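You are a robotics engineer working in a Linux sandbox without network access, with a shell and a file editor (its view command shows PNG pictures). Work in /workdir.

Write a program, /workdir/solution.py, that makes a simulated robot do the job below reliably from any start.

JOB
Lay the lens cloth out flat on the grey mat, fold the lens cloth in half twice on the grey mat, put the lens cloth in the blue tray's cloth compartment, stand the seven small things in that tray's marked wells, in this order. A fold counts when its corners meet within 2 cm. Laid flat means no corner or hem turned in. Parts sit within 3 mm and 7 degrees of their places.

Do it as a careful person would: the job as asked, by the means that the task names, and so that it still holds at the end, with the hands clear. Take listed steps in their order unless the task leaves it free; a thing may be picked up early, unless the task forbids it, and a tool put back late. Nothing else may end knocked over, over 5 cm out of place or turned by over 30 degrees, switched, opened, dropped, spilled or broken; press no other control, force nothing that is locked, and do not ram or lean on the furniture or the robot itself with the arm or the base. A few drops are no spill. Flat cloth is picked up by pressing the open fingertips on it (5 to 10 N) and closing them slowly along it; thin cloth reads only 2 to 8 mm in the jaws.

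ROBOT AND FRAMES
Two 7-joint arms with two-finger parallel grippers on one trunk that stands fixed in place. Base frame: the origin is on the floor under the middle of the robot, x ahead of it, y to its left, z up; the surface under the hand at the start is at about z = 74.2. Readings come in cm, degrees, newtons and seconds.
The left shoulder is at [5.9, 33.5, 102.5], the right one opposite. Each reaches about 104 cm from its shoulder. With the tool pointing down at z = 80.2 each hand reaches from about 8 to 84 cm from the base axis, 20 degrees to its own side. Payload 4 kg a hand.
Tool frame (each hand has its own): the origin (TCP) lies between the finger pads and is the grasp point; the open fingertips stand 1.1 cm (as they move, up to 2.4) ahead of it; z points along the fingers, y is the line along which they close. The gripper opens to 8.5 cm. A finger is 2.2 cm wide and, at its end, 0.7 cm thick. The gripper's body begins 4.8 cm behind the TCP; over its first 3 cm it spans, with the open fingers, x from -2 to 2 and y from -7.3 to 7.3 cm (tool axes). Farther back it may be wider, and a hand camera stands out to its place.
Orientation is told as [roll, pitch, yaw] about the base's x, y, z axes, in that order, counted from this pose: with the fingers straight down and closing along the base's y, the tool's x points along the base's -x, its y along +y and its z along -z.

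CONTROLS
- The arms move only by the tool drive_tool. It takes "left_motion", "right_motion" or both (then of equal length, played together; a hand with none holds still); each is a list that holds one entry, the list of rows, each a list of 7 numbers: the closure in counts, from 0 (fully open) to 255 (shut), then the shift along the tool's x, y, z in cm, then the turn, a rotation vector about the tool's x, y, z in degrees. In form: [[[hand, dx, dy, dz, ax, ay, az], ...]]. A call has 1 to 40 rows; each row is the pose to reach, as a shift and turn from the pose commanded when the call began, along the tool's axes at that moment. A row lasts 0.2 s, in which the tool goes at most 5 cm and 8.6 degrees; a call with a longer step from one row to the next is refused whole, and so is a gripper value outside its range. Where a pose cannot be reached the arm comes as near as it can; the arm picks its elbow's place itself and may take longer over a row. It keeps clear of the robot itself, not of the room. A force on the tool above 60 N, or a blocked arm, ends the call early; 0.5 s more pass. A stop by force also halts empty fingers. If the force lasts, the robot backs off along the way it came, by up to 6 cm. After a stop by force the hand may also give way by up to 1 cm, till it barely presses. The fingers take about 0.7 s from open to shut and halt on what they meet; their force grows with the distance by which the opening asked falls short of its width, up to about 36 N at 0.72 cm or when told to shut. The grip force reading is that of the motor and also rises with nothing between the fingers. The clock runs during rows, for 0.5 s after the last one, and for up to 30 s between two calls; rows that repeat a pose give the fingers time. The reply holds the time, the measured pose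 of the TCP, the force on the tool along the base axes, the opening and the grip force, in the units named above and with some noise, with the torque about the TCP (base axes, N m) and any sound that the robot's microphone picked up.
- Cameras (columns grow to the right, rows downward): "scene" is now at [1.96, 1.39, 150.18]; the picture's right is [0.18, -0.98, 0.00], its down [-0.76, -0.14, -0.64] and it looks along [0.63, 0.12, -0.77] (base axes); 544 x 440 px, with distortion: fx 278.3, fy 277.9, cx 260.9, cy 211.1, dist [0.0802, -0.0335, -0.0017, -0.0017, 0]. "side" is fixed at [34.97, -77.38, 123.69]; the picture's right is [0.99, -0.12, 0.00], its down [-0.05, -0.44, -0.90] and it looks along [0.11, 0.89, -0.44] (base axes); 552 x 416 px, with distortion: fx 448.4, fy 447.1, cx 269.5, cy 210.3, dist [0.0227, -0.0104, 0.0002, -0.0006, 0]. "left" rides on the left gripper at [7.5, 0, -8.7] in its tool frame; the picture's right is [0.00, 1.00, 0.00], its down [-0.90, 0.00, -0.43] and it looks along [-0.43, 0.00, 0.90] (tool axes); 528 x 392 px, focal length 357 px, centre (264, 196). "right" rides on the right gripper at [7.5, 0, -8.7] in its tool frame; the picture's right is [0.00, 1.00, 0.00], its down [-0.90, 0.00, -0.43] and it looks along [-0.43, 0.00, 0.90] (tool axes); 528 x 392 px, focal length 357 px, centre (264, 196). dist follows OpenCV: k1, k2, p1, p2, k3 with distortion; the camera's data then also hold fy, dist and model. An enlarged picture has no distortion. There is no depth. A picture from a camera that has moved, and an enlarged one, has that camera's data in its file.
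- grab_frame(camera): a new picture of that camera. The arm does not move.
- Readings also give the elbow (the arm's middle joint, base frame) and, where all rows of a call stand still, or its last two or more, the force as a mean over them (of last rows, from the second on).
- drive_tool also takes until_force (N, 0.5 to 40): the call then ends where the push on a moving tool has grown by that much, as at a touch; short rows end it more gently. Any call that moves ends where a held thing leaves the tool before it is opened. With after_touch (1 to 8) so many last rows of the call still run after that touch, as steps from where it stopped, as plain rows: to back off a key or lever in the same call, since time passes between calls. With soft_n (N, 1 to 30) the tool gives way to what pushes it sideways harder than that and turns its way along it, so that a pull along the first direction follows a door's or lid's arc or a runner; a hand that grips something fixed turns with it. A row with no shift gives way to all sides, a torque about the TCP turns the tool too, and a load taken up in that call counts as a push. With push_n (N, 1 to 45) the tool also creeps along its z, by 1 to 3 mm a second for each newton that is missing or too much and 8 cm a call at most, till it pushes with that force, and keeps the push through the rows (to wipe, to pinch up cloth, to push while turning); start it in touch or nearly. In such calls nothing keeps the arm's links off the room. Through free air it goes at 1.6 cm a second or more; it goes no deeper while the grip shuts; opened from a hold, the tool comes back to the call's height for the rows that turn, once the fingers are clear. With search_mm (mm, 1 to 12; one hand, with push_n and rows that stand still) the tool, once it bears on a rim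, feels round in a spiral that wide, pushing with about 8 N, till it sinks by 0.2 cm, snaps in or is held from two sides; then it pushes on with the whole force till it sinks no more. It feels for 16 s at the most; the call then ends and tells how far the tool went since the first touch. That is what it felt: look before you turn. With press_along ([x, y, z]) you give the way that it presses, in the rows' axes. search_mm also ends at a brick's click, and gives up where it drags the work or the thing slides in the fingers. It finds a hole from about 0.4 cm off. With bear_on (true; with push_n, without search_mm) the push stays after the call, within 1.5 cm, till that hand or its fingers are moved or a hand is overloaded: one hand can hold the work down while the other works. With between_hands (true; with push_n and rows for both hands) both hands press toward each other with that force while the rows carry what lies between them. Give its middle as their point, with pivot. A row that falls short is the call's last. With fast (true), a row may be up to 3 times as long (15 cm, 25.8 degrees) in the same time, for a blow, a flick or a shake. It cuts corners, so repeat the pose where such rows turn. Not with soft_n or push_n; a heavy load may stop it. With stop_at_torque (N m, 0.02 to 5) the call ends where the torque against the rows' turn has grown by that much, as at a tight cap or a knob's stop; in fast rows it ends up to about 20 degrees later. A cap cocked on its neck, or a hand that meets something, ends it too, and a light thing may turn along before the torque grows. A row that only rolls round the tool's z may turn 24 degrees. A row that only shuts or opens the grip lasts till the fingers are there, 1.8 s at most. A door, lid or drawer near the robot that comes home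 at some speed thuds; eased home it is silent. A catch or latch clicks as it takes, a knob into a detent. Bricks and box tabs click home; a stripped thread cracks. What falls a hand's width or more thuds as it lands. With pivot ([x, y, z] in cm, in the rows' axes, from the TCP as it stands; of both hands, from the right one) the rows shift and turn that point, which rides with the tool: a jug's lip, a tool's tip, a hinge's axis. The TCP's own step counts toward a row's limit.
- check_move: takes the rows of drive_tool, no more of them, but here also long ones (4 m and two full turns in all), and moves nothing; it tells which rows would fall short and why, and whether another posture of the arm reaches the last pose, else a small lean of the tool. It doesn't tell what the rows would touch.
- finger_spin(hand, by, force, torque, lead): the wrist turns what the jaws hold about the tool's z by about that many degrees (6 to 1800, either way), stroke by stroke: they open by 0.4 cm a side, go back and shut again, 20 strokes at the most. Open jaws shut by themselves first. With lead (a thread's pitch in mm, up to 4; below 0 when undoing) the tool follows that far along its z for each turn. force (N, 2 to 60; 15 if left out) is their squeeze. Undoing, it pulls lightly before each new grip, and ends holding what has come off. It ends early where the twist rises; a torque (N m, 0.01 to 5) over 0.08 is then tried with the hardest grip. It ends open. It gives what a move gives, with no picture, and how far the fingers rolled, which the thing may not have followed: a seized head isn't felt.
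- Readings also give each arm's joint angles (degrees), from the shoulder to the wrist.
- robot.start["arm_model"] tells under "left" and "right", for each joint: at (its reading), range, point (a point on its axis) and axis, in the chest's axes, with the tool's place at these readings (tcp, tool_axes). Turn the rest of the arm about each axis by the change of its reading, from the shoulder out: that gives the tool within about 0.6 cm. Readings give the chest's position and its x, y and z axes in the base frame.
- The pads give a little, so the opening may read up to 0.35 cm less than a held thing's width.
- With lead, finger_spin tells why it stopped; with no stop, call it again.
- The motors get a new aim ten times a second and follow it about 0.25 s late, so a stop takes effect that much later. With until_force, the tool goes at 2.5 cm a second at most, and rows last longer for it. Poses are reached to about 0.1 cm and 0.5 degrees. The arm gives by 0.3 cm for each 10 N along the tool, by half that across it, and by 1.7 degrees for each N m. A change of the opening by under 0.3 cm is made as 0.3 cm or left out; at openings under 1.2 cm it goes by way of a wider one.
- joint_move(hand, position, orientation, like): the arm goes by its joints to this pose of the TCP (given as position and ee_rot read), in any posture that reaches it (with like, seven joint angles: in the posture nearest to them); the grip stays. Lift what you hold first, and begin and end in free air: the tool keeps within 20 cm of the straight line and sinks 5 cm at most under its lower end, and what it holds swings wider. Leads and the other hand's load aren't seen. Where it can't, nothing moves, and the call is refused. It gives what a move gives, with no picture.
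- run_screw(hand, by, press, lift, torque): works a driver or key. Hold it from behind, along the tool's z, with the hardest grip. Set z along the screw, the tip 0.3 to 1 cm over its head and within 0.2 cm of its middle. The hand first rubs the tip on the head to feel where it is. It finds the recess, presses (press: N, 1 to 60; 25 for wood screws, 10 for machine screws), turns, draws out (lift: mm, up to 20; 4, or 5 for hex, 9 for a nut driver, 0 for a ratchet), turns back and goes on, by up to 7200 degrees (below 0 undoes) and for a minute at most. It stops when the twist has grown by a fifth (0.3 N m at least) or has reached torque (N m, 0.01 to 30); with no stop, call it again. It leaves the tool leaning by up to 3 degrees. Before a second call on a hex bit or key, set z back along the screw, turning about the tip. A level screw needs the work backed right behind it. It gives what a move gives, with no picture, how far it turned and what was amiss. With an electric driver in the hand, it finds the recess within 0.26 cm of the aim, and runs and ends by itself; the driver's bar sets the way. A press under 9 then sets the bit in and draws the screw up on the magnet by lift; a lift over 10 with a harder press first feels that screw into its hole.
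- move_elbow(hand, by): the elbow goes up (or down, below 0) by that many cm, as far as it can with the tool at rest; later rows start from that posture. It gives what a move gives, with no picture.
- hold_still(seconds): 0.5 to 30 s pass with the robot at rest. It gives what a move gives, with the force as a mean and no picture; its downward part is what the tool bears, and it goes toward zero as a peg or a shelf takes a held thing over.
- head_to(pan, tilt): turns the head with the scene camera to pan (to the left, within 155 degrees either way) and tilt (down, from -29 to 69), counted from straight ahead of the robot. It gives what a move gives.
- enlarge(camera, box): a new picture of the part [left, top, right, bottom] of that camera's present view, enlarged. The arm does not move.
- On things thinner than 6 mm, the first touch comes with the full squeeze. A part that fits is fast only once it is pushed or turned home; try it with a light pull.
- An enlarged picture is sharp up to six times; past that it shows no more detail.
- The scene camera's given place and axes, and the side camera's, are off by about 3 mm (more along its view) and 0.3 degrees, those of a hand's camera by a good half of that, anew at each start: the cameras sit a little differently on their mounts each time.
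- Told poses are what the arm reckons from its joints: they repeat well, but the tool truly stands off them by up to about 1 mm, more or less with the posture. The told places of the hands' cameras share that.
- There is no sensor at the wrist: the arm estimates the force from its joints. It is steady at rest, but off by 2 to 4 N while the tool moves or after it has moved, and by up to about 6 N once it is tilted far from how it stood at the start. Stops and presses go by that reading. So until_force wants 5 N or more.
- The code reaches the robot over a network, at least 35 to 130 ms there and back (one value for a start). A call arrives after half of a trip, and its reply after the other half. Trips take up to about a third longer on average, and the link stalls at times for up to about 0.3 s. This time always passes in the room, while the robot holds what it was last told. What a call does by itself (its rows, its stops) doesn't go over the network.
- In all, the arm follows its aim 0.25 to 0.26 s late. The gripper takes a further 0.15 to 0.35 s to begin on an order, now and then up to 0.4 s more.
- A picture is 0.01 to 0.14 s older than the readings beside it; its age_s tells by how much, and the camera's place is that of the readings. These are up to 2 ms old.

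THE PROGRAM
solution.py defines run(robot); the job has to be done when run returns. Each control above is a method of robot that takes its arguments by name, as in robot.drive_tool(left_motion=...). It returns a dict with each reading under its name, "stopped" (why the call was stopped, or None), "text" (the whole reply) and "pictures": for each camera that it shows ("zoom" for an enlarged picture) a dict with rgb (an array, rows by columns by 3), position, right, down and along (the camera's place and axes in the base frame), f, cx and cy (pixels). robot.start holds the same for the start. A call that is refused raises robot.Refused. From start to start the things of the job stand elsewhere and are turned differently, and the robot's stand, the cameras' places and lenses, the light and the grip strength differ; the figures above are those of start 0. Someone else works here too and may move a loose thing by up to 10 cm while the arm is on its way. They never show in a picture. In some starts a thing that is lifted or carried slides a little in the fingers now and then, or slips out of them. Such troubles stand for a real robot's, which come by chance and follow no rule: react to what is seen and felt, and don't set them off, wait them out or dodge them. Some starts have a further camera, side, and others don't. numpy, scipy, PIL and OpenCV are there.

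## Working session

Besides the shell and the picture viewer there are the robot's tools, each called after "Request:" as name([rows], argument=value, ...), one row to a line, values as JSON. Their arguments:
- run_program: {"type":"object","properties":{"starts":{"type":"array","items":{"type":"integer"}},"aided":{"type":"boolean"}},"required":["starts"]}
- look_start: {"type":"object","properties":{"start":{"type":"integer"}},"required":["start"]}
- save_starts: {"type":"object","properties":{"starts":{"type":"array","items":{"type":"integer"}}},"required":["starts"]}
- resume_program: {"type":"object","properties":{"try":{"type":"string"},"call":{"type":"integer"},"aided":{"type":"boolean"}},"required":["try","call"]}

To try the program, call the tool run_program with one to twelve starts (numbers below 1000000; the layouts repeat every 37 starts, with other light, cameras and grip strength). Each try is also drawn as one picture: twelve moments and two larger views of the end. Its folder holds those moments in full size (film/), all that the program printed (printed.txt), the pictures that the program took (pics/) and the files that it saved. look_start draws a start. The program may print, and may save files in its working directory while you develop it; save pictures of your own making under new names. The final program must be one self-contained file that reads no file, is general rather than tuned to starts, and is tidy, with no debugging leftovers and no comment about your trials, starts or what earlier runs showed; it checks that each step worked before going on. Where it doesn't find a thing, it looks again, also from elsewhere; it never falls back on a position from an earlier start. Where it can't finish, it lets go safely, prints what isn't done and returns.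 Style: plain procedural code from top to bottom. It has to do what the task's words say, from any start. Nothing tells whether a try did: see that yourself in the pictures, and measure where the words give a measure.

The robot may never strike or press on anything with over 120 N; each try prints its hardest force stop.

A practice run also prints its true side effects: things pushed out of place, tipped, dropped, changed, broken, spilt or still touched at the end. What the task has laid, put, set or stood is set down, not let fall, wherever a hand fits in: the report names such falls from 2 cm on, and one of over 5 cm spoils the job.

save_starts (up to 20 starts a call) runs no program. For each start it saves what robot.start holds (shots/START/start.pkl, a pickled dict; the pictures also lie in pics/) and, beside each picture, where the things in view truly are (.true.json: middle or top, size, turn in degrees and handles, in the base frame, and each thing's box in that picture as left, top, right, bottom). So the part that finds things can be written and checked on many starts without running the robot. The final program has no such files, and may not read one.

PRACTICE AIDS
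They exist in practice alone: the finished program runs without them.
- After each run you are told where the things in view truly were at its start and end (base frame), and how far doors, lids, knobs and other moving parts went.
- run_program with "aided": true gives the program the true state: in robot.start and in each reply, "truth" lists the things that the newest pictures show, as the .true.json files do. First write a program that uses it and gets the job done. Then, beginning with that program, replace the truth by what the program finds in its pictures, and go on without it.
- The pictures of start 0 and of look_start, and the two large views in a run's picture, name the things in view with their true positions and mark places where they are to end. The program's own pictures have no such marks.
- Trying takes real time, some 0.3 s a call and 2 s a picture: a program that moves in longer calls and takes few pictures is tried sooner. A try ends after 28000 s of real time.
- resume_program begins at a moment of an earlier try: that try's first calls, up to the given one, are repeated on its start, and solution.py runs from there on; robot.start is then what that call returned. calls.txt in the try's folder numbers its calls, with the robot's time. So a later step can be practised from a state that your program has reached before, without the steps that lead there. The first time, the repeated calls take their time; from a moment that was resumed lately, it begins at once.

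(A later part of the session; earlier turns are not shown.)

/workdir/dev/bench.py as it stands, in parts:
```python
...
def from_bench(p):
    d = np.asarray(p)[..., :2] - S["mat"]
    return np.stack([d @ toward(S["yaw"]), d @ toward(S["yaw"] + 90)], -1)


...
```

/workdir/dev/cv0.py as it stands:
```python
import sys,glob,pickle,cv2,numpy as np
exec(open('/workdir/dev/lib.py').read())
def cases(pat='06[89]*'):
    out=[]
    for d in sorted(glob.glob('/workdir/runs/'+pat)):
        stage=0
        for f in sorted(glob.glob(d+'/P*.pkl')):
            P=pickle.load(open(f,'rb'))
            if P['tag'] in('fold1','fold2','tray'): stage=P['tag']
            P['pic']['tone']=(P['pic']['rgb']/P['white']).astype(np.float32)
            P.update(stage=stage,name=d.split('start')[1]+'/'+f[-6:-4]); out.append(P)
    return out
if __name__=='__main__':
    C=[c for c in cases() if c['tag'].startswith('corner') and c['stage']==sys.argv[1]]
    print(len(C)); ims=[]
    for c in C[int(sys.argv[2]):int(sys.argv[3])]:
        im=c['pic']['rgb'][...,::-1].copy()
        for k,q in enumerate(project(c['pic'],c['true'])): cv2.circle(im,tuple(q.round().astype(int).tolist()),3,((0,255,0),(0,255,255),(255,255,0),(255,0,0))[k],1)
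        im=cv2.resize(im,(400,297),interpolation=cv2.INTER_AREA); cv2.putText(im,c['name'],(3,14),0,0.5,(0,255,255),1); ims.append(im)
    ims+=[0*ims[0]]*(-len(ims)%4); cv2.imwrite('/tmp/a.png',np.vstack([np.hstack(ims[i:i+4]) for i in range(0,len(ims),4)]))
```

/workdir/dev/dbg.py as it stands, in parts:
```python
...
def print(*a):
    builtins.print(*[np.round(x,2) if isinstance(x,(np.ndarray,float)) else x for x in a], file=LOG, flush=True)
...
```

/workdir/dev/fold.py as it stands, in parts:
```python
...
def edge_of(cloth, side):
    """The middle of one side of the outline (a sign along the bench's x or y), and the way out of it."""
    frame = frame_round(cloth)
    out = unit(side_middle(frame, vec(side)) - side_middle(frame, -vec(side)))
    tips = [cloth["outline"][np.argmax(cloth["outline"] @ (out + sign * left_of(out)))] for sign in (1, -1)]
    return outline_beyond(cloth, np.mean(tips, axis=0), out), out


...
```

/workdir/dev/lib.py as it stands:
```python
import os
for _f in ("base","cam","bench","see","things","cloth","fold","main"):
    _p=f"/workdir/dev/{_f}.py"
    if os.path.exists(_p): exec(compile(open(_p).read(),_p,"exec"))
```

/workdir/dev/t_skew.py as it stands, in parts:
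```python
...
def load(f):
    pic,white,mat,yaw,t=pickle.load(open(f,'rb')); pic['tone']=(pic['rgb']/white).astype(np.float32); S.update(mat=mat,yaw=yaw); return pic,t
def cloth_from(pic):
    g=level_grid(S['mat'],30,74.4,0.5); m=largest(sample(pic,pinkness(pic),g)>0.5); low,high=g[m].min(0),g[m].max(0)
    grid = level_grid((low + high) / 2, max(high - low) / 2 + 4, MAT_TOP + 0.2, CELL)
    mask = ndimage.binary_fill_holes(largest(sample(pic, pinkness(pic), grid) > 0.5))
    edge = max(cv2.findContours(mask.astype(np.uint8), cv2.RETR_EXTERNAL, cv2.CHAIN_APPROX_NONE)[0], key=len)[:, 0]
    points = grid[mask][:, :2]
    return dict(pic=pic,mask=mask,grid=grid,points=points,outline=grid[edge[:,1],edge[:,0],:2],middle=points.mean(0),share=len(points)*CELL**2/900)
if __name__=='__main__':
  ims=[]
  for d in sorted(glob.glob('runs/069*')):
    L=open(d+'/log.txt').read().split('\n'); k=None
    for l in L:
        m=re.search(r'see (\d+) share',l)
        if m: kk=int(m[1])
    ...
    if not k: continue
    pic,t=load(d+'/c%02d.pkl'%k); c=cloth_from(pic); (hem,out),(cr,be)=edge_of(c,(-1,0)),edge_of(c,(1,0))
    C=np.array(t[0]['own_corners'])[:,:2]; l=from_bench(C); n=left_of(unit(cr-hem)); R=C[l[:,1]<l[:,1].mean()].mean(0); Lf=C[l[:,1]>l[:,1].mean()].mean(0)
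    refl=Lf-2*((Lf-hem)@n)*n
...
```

View /tmp/a.png

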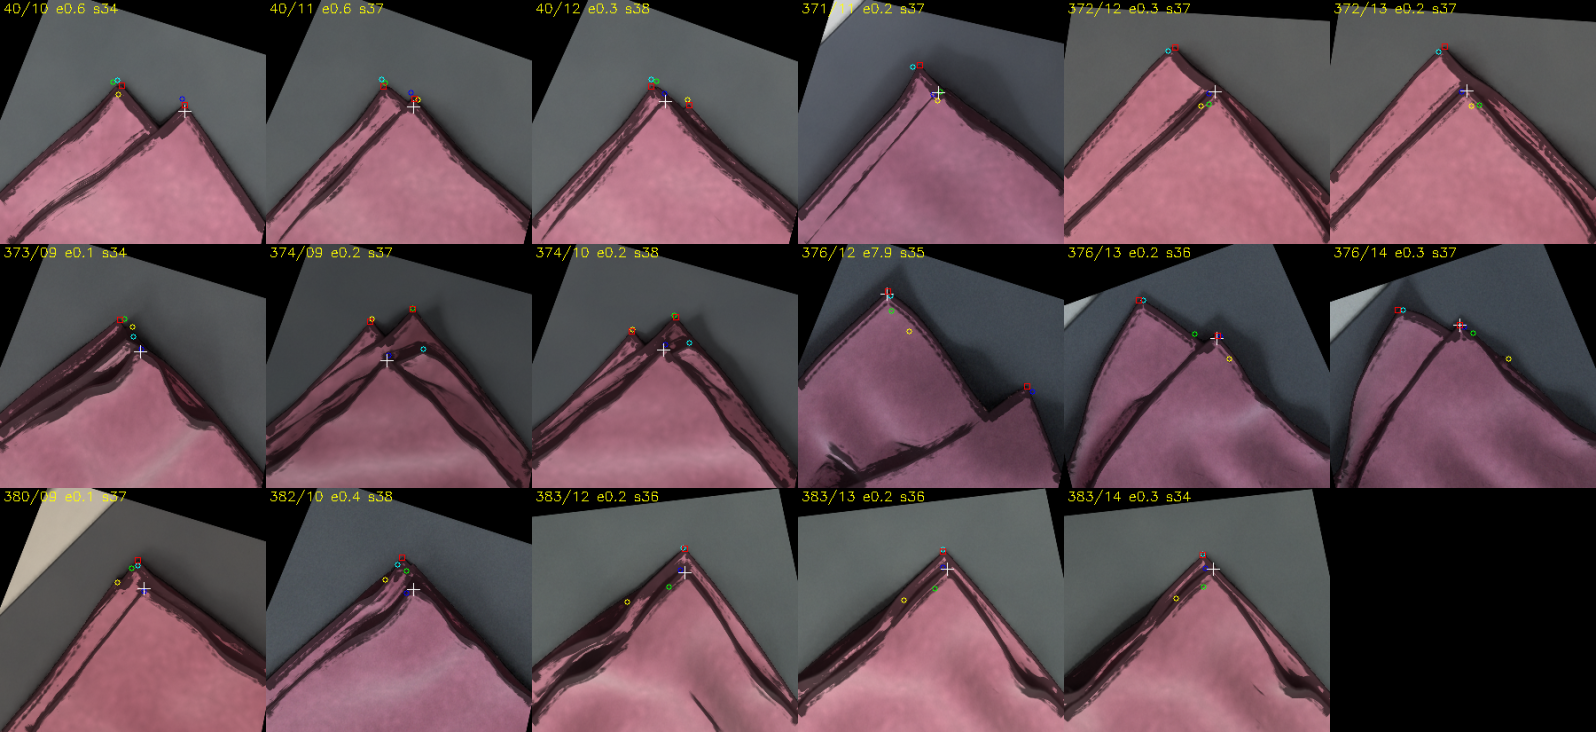

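```bash
cd /workdir; python3 dev/cv1.py fold1 0 36; cp /tmp/a.png /tmp/b.png; python3 dev/cv1.py tray 0 18
```

```text
35
22
```

View /tmp/b.png

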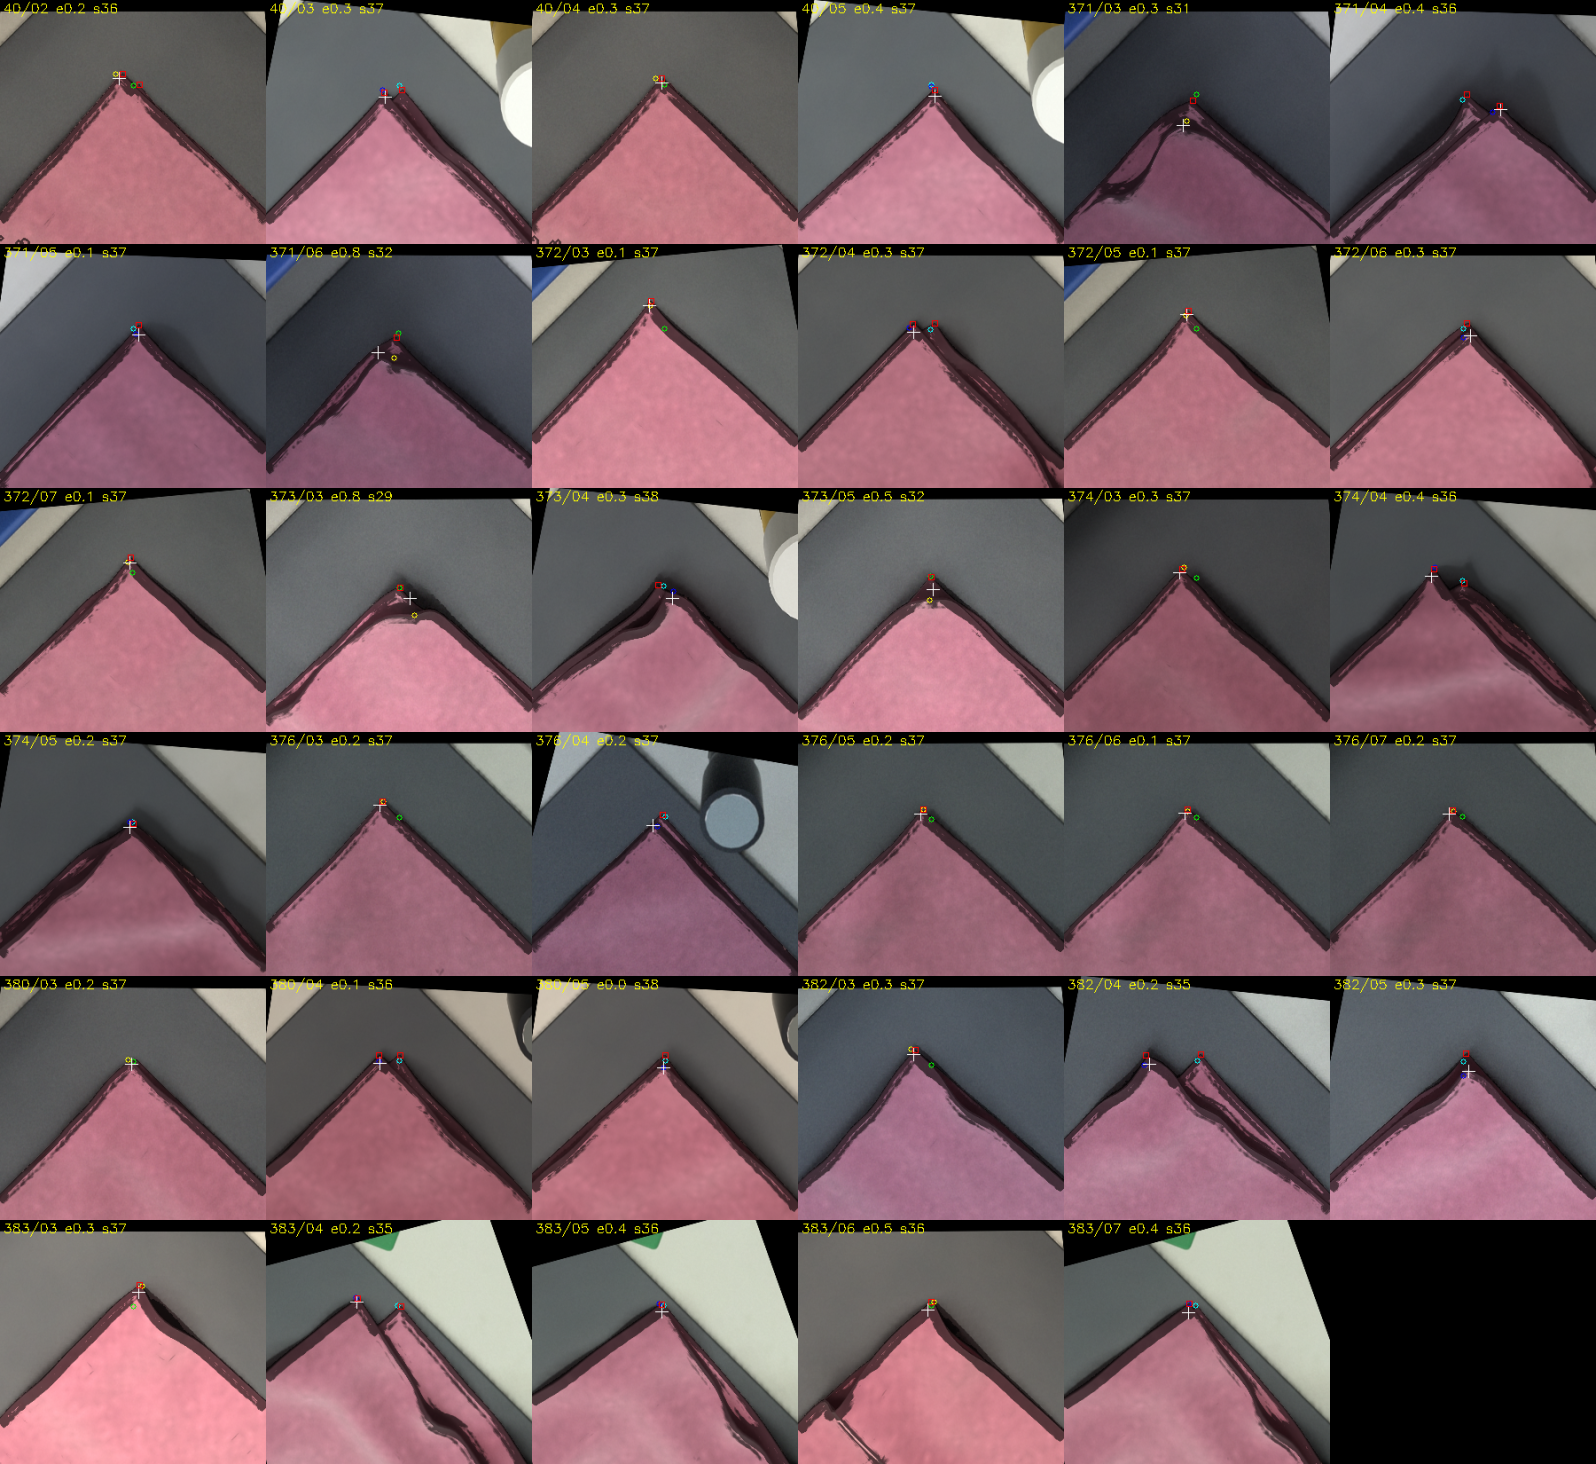

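View /tmp/a.png

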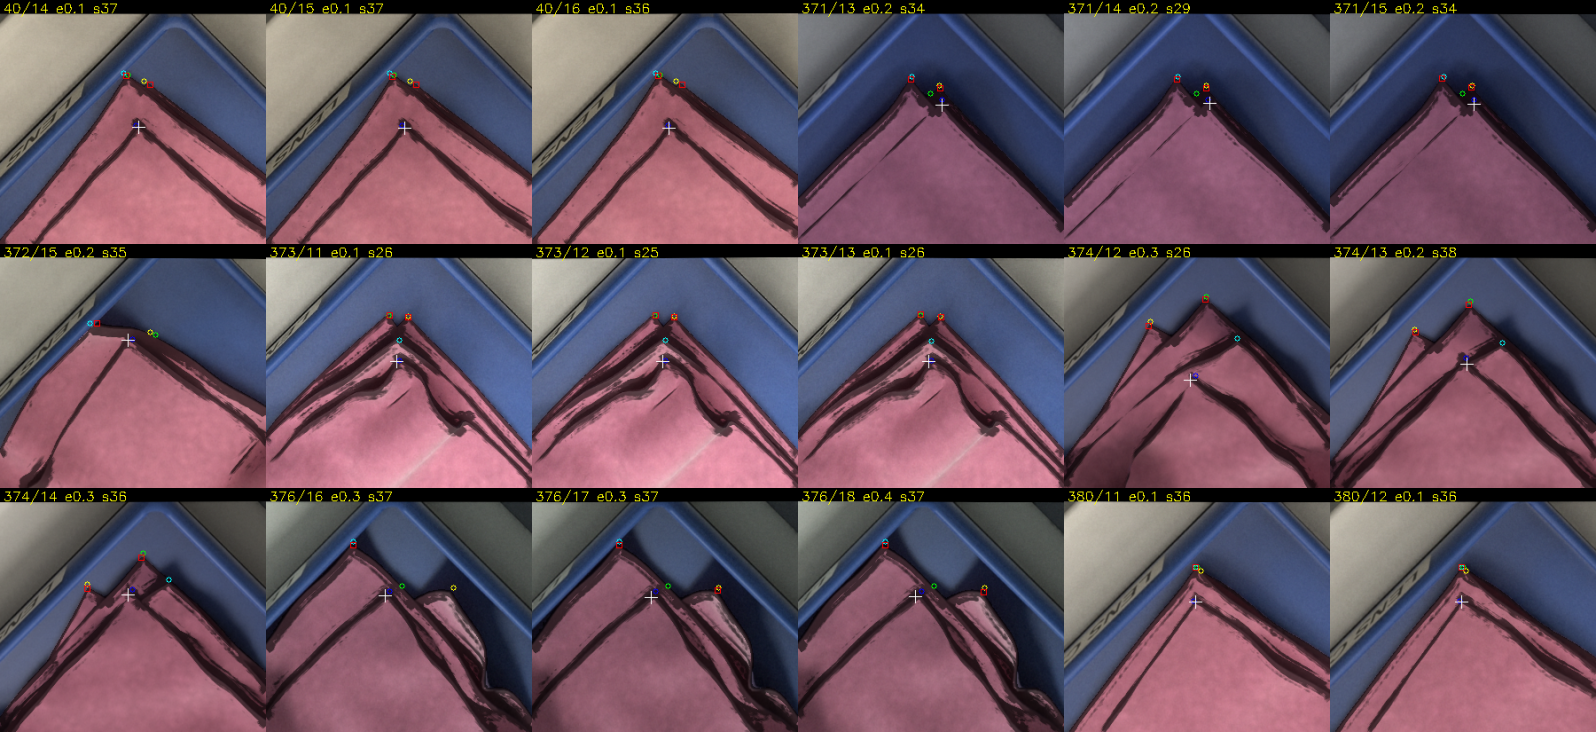

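```bash
cd /workdir; for n in 373 374 380; do grep -A14 "TRAY" runs/069_start$n/log.txt | cut -c1-230; done; tail -22 runs/069_start380/calls.txt | head -12; python3 - <<'EOF'
import json,glob
for f in glob.glob('/workdir/shots/*/pics/000_scene.true.json')[:1]+glob.glob('/workdir/shots/*/*scene.true.json')[:1]:
    for t in json.load(open(f)):
        if 'tray' in t['name'] or 'cloth' in t['name']: print(json.dumps(t)[:900])
EOF
```

```text
#234 t=480 rt=1614 TRAY [15.8 15.4] [-14.1 -25.6] [[0.0,0.0,0.2],[0.7,0.6,0.2],[0.7,0.0,1.8],[1.5,-0.8,1.2]] P 0.92 1.13 XY 1.7 top 77.8
      touch r tip z 77.31 F [1.5, 0.9, 1.0] [0. 0.]
#247 t=504 rt=1642   stroke r [-1.  1.] [-14.1 -25.6] [[0.0,0.0,0.2],[0.7,0.6,0.2],[0.7,0.0,1.8],[1.5,-0.8,1.2]] P 0.92 1.13 XY 1.7 top 77.8
      touch r tip z 77.37 F [3.0, -0.2, 0.6] [0. 0.]
#260 t=527 rt=1669   stroke r [-1.  1.] [-14.1 -25.6] [[0.0,0.0,0.2],[0.7,0.6,0.2],[0.7,0.0,1.8],[1.5,-0.8,1.2]] P 0.92 1.13 XY 1.7 top 77.8
#266 t=535 rt=1678 END [-14.1 -25.6] [[0.0,0.0,0.2],[0.7,0.6,0.2],[0.7,0.0,1.8],[1.5,-0.8,1.2]] P 0.92 1.13 XY 1.7 top 77.8
#256 t=518 rt=1576 TRAY [17.  12.3] [-14.4 -24.8] [[0.0,0.0,0.2],[-1.0,-2.6,0.2],[2.0,-0.1,1.2],[2.0,-2.7,0.8]] P 2.79 2.6 XY 3.91 top 77.4
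      touch r tip z 74.86 F [0.7, 0.6, 0.5] [1. 1.]
#269 t=544 rt=1612   stroke r [-1.7  1.8] [-14.5 -24.7] [[0.0,0.0,0.2],[-0.9,-2.7,0.2],[2.1,-0.1,1.0],[1.5,-1.8,0.8]] P 2.85 1.8 XY 3.97 top 77.2
      touch r tip z 74.66 F [0.2, 1.3, 8.4] [1. 1.]
#282 t=569 rt=1654   stroke r [-1.1  0.9] [-14.7 -24.6] [[0.0,0.0,0.2],[-0.8,-2.8,0.2],[1.5,0.1,0.8],[0.7,-1.4,0.6]] P 2.91 1.7 XY 3.7 top 76.7
#288 t=577 rt=1664 END [-14.7 -24.6] [[0.0,0.0,0.2],[-0.8,-2.8,0.2],[1.5,0.1,0.8],[0.7,-1.4,0.6]] P 2.91 1.7 XY 3.7 top 76.7
#258 t=507 rt=1369 TRAY [15.5 14.1] [-15.5 -26.4] [[0.0,0.0,0.5],[0.3,-0.1,0.2],[-0.1,0.0,0.6],[0.9,-1.1,0.7]] P 0.32 1.49 XY 1.49 top 77.8
      touch r tip z 77.64 F [-1.4, -1.1, 0.5] [0. 0.]
#271 t=530 rt=1394   stroke r [-0.8  1.1] [-15.5 -26.4] [[0.0,0.0,0.5],[0.3,-0.1,0.2],[-0.1,0.0,0.6],[0.9,-1.1,0.7]] P 0.32 1.49 XY 1.49 top 77.8
      touch r tip z 77.31 F [-0.5, -1.9, 0.6] [0. 0.]
#284 t=553 rt=1420   stroke r [-0.8  1.1] [-15.5 -26.4] [[0.0,0.0,0.5],[0.3,-0.1,0.2],[-0.1,0.0,0.6],[0.9,-1.1,0.7]] P 0.32 1.49 XY 1.49 top 77.8
#290 t=561 rt=1431 END [-15.5 -26.4] [[0.0,0.0,0.5],[0.3,-0.1,0.2],[-0.1,0.0,0.6],[0.9,-1.1,0.7]] P 0.32 1.49 XY 1.49 top 77.8
270 530.0 s drive_tool
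271 530.1 s grab_frame
272 530.2 s grab_frame
273 531.2 s drive_tool
274 537.8 s drive_tool
275 537.9 s grab_frame
276 538.0 s enlarge
277 544.5 s drive_tool
278 546.7 s drive_tool
279 549.0 s drive_tool
280 550.0 s drive_tool
281 550.8 s drive_toolTraceback (most recent call last):
  File "<stdin>", line 4, in <module>
TypeError: string indices must be integers, not 'str'
```

```bash
cd /workdir; for d in runs/069_start37[1246] runs/069_start38[23]; do echo $d; grep -E "touch|stroke|FOLD1|FOLD2|SQUARED|TRAY" $d/log.txt | sed -e 's/#[0-9]* t=[0-9]* rt=[0-9]*//' -e 's/P .*//' | cut -c1-130; done
```

```text
runs/069_start371
 FOLD1 True [15.3 30.2] [-13.4 -15.3] [[0.0,0.0,0.5],[0.9,0.3,0.9],[-1.4,29.3,0.8],[0.0,29.8,0.7]] 
      touch l tip z 74.38 F [0.3, -0.4, 2.6] [0. 0.]
   stroke l [-1.4 -0.5] [-13.4 -15.3] [[0.0,0.0,0.4],[0.9,0.0,1.0],[-1.6,29.3,0.0],[-1.4,29.3,0.1]] 
      touch r tip z 74.4 F [0.9, 1.6, 2.0] [ 0. -0.]
   stroke r [-0.9 -0. ] [-13.4 -15.3] [[0.0,0.0,0.2],[0.3,0.0,1.3],[-1.5,29.3,0.0],[-1.4,29.3,0.1]] 
 SQUARED [14.9 30. ] [-13.4 -15.3] [[0.0,0.0,0.2],[0.3,0.0,1.3],[-1.5,29.3,0.0],[-1.4,29.3,0.1]] 
      touch r tip z 74.36 F [2.0, 1.7, 1.4] [-0.  0.]
      touch r tip z 74.39 F [0.2, 1.5, 2.2] [0. 0.]
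 FOLD2 True [16.3 15.3] [-13.6   7.4] [[0.0,0.0,0.0],[0.2,-0.4,0.0],[-1.8,0.1,0.3],[-0.4,0.1,0.6]] 
 TRAY [15.9 15.1] [-13.3 -25.4] [[0.0,0.0,0.4],[0.1,0.5,0.2],[-1.2,-0.0,0.6],[0.4,0.3,0.9]] 
      touch r tip z 77.21 F [1.1, 0.7, -0.6] [ 0. -0.]
   stroke r [-0.8 -0.1] [-13.3 -25.4] [[0.0,0.0,0.4],[0.1,0.5,0.2],[-1.2,-0.0,0.6],[0.4,0.3,0.9]] 
      touch r tip z 77.31 F [0.0, 0.6, -0.6] [ 0. -0.]
   stroke r [-0.8 -0.1] [-13.3 -25.4] [[0.0,0.0,0.4],[0.1,0.5,0.2],[-1.2,-0.0,0.6],[0.4,0.3,0.9]] 
runs/069_start372
 FOLD1 True [15.  30.2] [-12.8 -15.3] [[0.0,0.0,0.0],[-0.3,-1.2,0.0],[-0.1,29.1,0.0],[-0.9,28.5,0.1]] 
      touch r tip z 74.36 F [-1.1, -0.1, 2.7] [-0.  0.]
   stroke r [0.3 1.2] [-12.8 -15.3] [[0.0,0.0,0.0],[-0.1,-0.8,0.0],[-0.1,29.1,0.0],[-0.9,28.5,0.1]] 
      touch l tip z 74.36 F [0.2, -1.4, 3.9] [0. 0.]
   stroke l [0.8 0.6] [-12.8 -15.3] [[0.0,0.0,0.0],[-0.2,-0.8,0.0],[-0.2,29.1,0.0],[-0.1,29.0,0.3]] 
      touch r tip z 74.39 F [-1.0, 0.1, 3.2] [-0. -0.]
   stroke r [0.2 0.8] [-12.8 -15.3] [[0.0,0.0,0.0],[-0.2,-0.5,0.0],[-0.2,29.1,0.0],[-0.1,29.0,0.3]] 
 SQUARED [14.8 29.8] [-12.8 -15.3] [[0.0,0.0,0.0],[-0.2,-0.5,0.0],[-0.2,29.1,0.0],[-0.1,29.0,0.3]] 
      touch r tip z 74.38 F [-0.3, -1.2, 3.9] [0. 0.]
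      touch r tip z 74.37 F [-1.6, 0.4, 3.1] [0. 0.]
 FOLD2 True [17.1 15.4] [-11.4   7.1] [[0.0,0.0,0.0],[-0.2,-0.3,0.0],[-3.0,0.4,0.0],[-0.5,0.5,0.3]] 
      touch l tip z 74.48 F [1.2, -0.6, 3.1] [ 0. -0.]
   stroke l [-0.6 -0.5] [-11.4   7.1] [[0.0,0.0,0.0],[-0.2,-0.3,0.0],[-3.0,0.4,0.0],[-1.2,0.1,0.4]] 
 TRAY [16.9 15.1] [-13.6 -26.6] [[0.0,0.0,0.2],[-0.3,-0.1,0.2],[-2.9,-1.2,1.8],[-0.8,-0.7,0.8]] 
runs/069_start374
 FOLD1 True [15.2 30.5] [ -8.4 -13.2] [[0.0,0.0,0.3],[0.0,-0.8,0.4],[1.1,29.4,0.4],[0.0,28.7,0.0]] 
      touch l tip z 74.37 F [-1.3, 0.4, 2.9] [ 0. -0.]
   stroke l [1.1 0.7] [ -8.5 -13.2] [[0.0,0.0,0.2],[-0.1,-0.3,0.3],[1.2,29.4,0.3],[1.1,29.3,0.3]] 
 SQUARED [14.9 30. ] [ -8.5 -13.2] [[0.0,0.0,0.2],[-0.1,-0.3,0.3],[1.2,29.4,0.3],[1.1,29.3,0.3]] 
      touch r tip z 74.34 F [-0.7, -0.8, 2.7] [0. 0.]
 FOLD2 True [16.7 16.1] [-6.9  8.8] [[0.0,0.0,0.0],[-1.0,-1.7,0.0],[1.2,-0.3,1.0],[0.4,-1.7,0.8]] 
      touch l tip z 74.48 F [-1.7, 0.0, 4.0] [-0.  0.]
   stroke l [-0.3  1. ] [-7.   8.9] [[0.0,0.0,0.0],[-0.9,-1.8,0.0],[1.1,0.0,0.6],[0.4,-0.8,0.6]] 
 TRAY [17.  12.3] [-14.4 -24.8] [[0.0,0.0,0.2],[-1.0,-2.6,0.2],[2.0,-0.1,1.2],[2.0,-2.7,0.8]] 
      touch r tip z 74.86 F [0.7, 0.6, 0.5] [1. 1.]
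   stroke r [-1.7  1.8] [-14.5 -24.7] [[0.0,0.0,0.2],[-0.9,-2.7,0.2],[2.1,-0.1,1.0],[1.5,-1.8,0.8]] 
      touch r tip z 74.66 F [0.2, 1.3, 8.4] [1. 1.]
   stroke r [-1.1  0.9] [-14.7 -24.6] [[0.0,0.0,0.2],[-0.8,-2.8,0.2],[1.5,0.1,0.8],[0.7,-1.4,0.6]] 
runs/069_start376
 FOLD1 True [15.1 30.3] [-14.9 -11.4] [[0.0,0.0,0.0],[0.0,-1.0,0.0],[0.0,29.3,0.0],[0.0,28.8,0.1]] 
      touch r tip z 74.37 F [-0.3, 0.3, 2.9] [-0.  0.]
   stroke r [-0.  1.] [-14.8 -11.5] [[0.0,0.0,0.1],[-0.1,-0.6,0.2],[-0.1,29.4,0.0],[-0.1,28.9,0.1]] 
      touch r tip z 74.37 F [-0.9, 0.1, 3.0] [ 0. -0.]
   stroke r [0.1 0.6] [-14.8 -11.5] [[0.0,0.0,0.0],[0.0,-0.6,0.2],[-0.1,29.4,0.0],[-0.1,28.9,0.1]] 
      touch r tip z 74.38 F [0.0, -0.2, 2.3] [ 0. -0.]
   stroke r [-0.   0.6] [-14.8 -11.5] [[0.0,0.0,0.0],[0.0,-0.6,0.2],[-0.1,29.4,0.0],[-0.1,28.9,0.1]] 
 SQUARED [15.1 29.9] [-14.8 -11.5] [[0.0,0.0,0.0],[0.0,-0.6,0.2],[-0.1,29.4,0.0],[-0.1,28.9,0.1]] 
      touch r tip z 74.33 F [0.5, -0.2, 3.4] [ 0. -0.]
      touch r tip z 74.36 F [-0.9, -0.7, 2.7] [ 0. -0.]
 FOLD2 False [17.9 15.5] [-14.1   7. ] [[0.0,0.0,0.0],[1.2,-0.1,0.0],[-0.7,0.9,0.6],[7.1,1.9,0.0]] 
      touch l tip z 74.51 F [0.4, 2.4, 2.1] [-0. -0.]
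   stroke l [-6.9 -1.6] [-14.7   6.6] [[0.0,0.0,0.0],[1.9,0.3,0.0],[-2.8,-0.5,0.1],[0.6,0.9,0.4]] 
      touch l tip z 74.53 F [1.4, 2.7, 3.1] [0. 0.]
   stroke l [-0.9 -1. ] [-14.8   6.5] [[0.0,0.0,0.0],[2.0,0.3,0.0],[-3.4,-1.2,0.7],[-0.6,-0.0,0.2]] 
 TRAY [16.6  9.5] [-12.6 -25.1] [[0.0,0.0,0.2],[1.1,2.0,1.9],[-3.2,0.1,1.0],[-0.3,-0.5,0.5]] 
      touch r tip z 77.71 F [1.4, -0.3, 0.6] [-0.  0.]
   stroke r [-0.4  1.2] [-12.6 -25.1] [[0.0,0.0,0.2],[1.1,2.0,1.9],[-3.2,0.1,1.0],[-0.3,-0.5,0.5]] 
      touch r tip z 77.85 F [0.4, -0.3, 0.6] [0. 0.]
   stroke r [-0.4  1.2] [-12.6 -25.1] [[0.0,0.0,0.2],[1.1,2.0,1.9],[-3.2,0.1,1.0],[-0.3,-0.5,0.5]] 
runs/069_start382
 FOLD1 True [15.4 30.9] [-13.1 -13.5] [[0.0,0.0,0.2],[0.1,-1.2,0.3],[0.6,29.7,0.0],[-1.2,28.2,0.5]] 
      touch l tip z 74.34 F [0.5, 0.9, 2.8] [0. 0.]
   stroke l [1.8 1.5] [-13.1 -13.4] [[0.0,0.0,0.3],[-0.5,-0.1,0.4],[0.6,29.5,0.0],[0.6,29.6,0.9]] 
 SQUARED [15.2 30. ] [-13.1 -13.4] [[0.0,0.0,0.3],[-0.5,-0.1,0.4],[0.6,29.5,0.0],[0.6,29.6,0.9]] 
      touch r tip z 74.33 F [2.1, -0.6, 3.3] [0. 0.]
      touch r tip z 74.32 F [0.8, -0.4, 3.1] [-0. -0.]
 FOLD2 True [15.6 15.2] [-12.1   7.5] [[0.0,0.0,0.0],[-0.4,-1.0,0.0],[-0.5,-0.1,0.0],[0.3,-0.0,1.0]] 
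 TRAY [15. 15.] [-14.  -25.2] [[0.0,0.0,0.3],[-0.3,0.0,0.2],[-0.5,-0.2,0.3],[0.4,0.1,1.4]] 
runs/069_start383
 FOLD1 True [15.9 30.5] [-13.3 -11.3] [[0.0,0.0,0.1],[-0.9,-0.3,0.0],[2.0,29.8,0.0],[0.4,28.7,0.0]] 
      touch l tip z 74.37 F [-1.3, -0.1, 3.6] [-0. -0.]
   stroke l [1.6 1.1] [-13.3 -11.3] [[0.0,0.0,0.0],[-1.5,0.6,0.0],[2.0,29.8,0.0],[1.8,29.7,0.0]] 
      touch r tip z 74.38 F [0.3, -0.2, 2.0] [-0.  0.]
   stroke r [ 1.5 -0.6] [-13.2 -11.3] [[0.0,0.0,0.0],[-0.2,-0.0,0.0],[1.9,29.8,0.0],[1.2,29.2,0.0]] 
      touch l tip z 74.38 F [-0.3, 0.0, 2.7] [ 0. -0.]
   stroke l [0.7 0.6] [-13.2 -11.3] [[0.0,0.0,0.0],[-1.2,0.4,0.0],[1.9,29.8,0.0],[1.6,29.6,0.0]] 
 SQUARED [15.1 30.1] [-13.2 -11.3] [[0.0,0.0,0.0],[-1.2,0.4,0.0],[1.9,29.8,0.0],[1.6,29.6,0.0]] 
      touch r tip z 74.39 F [-0.2, -1.0, 1.5] [0. 0.]
      touch r tip z 74.38 F [-0.5, -1.5, 2.7] [ 0. -0.]
 FOLD2 True [16.6 14.7] [-10.    5.7] [[0.0,0.0,0.0],[-1.0,-1.7,0.2],[-0.8,1.7,0.0],[-0.3,1.0,0.2]] 
      touch l tip z 74.52 F [-0.2, 0.7, 2.8] [-0.  0.]
   stroke l [-0.3 -1. ] [-10.3   5.3] [[0.0,0.0,0.0],[-0.7,-1.3,0.1],[-1.0,1.5,0.0],[-0.5,1.0,0.1]] 
      touch l tip z 74.53 F [0.0, 0.5, 2.7] [-0.  0.]
   stroke l [-0.1 -0.9] [-10.4   5.3] [[0.0,0.0,0.0],[-0.6,-1.2,0.1],[-1.1,1.0,0.0],[-0.6,0.7,0.1]] 
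 TRAY [15.4 15. ] [-12.5 -24.8] [[0.0,0.0,1.6],[-0.6,-0.3,1.5],[-1.0,0.4,2.1],[-0.2,-0.8,1.4]] 
      touch r tip z 74.69 F [0.4, -0.8, 4.1] [ 0. -0.]
   stroke r [-0.3  0.8] [-12.7 -24.5] [[0.0,0.0,0.5],[-0.4,0.9,1.0],[-0.9,0.4,0.7],[-0.4,-0.4,0.7]] 
```

```bash
cd /workdir; cat > /tmp/t.py <<'EOF'
exec(open('dev/t_skew.py').read().split("if __name__")[0])
for d in sorted(glob.glob('runs/069*')):
    L=open(d+'/log.txt').read().split('\n'); k=None
    for l in L:
        m=re.search(r'see (\d+) share',l)
        if m: kk=int(m[1])
        if 'FLAT' in l: k=kk; fl=l[l.index('[['):][:70]
        if 'FOLD1' in l: res=l[l.index('[['):][:70]
    if not k: continue
    pic,t=load(d+'/c%02d.pkl'%k); c=cloth_from(pic); C=np.array(t[0]['own_corners'])[:,:2]; l=from_bench(C)
    e=[from_bench(edge_of(c,(0,s))[0])-l[s*(l[:,1]-l[:,1].mean())>0].mean(0) for s in (1,-1)]
    print(d[-3:],'L',e[0].round(2),'R',e[1].round(2),fl,res)
EOF
python3 /tmp/t.py
```

```text
371 L [0.05 0.26] R [-0.06  0.24] [[0.0,0.0,0.0],[-29.5,0.2,0.6],[0.9,29.1,0.4],[-28.6,30.1,0.0]] P 29.5 [[0.0,0.0,0.5],[0.9,0.3,0.9],[-1.4,29.3,0.8],[0.0,29.8,0.7]] P 0.95 1.
372 L [ 0.21 -0.12] R [ 0.13 -0.32] [[0.0,0.0,0.0],[-29.4,1.5,0.0],[2.8,28.6,0.1],[-26.1,31.2,0.0]] P 29.4 [[0.0,0.0,0.0],[-0.3,-1.2,0.0],[-0.1,29.1,0.0],[-0.9,28.5,0.1]] P 1.24
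373 L [ 0.16 -0.11] R [-0.04 -0.18] [[0.0,0.0,0.3],[-28.8,0.2,0.7],[0.1,29.2,0.0],[-29.1,29.3,0.5]] P 28.8 [[0.0,0.0,0.8],[-0.1,0.8,1.6],[-0.1,29.5,0.7],[0.3,29.7,0.8]] P 0.81 0
374 L [-0.04  0.51] R [-0.3   0.29] [[0.0,0.0,0.0],[-29.6,-0.3,0.0],[-0.4,29.2,0.0],[-29.1,29.3,0.0]] P 29 [[0.0,0.0,0.3],[0.0,-0.8,0.4],[1.1,29.4,0.4],[0.0,28.7,0.0]] P 0.8 1.3
376 L [-0.22 -0.65] R [-0.32 -0.78] [[0.0,0.0,0.0],[-29.0,-1.6,0.0],[0.1,29.3,0.0],[-29.7,28.1,0.0]] P 29. [[0.0,0.0,0.0],[0.0,-1.0,0.0],[0.0,29.3,0.0],[0.0,28.8,0.1]] P 1.0 0.5
380 L [0.08 0.24] R [0.63 0.3 ] [[0.0,0.0,0.5],[-29.0,-1.6,0.0],[-0.8,29.7,0.2],[-30.6,27.8,0.0]] P 29 [[0.0,0.0,0.0],[0.1,-0.2,0.0],[0.8,29.8,0.0],[0.0,29.2,0.1]] P 0.22 0.
382 L [0.79 0.48] R [0.39 0.39] [[0.0,0.0,0.0],[-29.0,-0.3,0.0],[0.4,28.9,1.4],[-28.8,29.4,0.5]] P 29. [[0.0,0.0,0.2],[0.1,-1.2,0.3],[0.6,29.7,0.0],[-1.2,28.2,0.5]] P 1.2 2.
383 L [ 0.33 -0.31] R [ 0.03 -0.16] [[0.0,0.0,0.2],[-28.0,1.1,0.0],[0.4,29.7,0.3],[-29.2,29.3,0.0]] P 28.0 [[0.0,0.0,0.1],[-0.9,-0.3,0.0],[2.0,29.8,0.0],[0.4,28.7,0.0]] P 0.95 1
```

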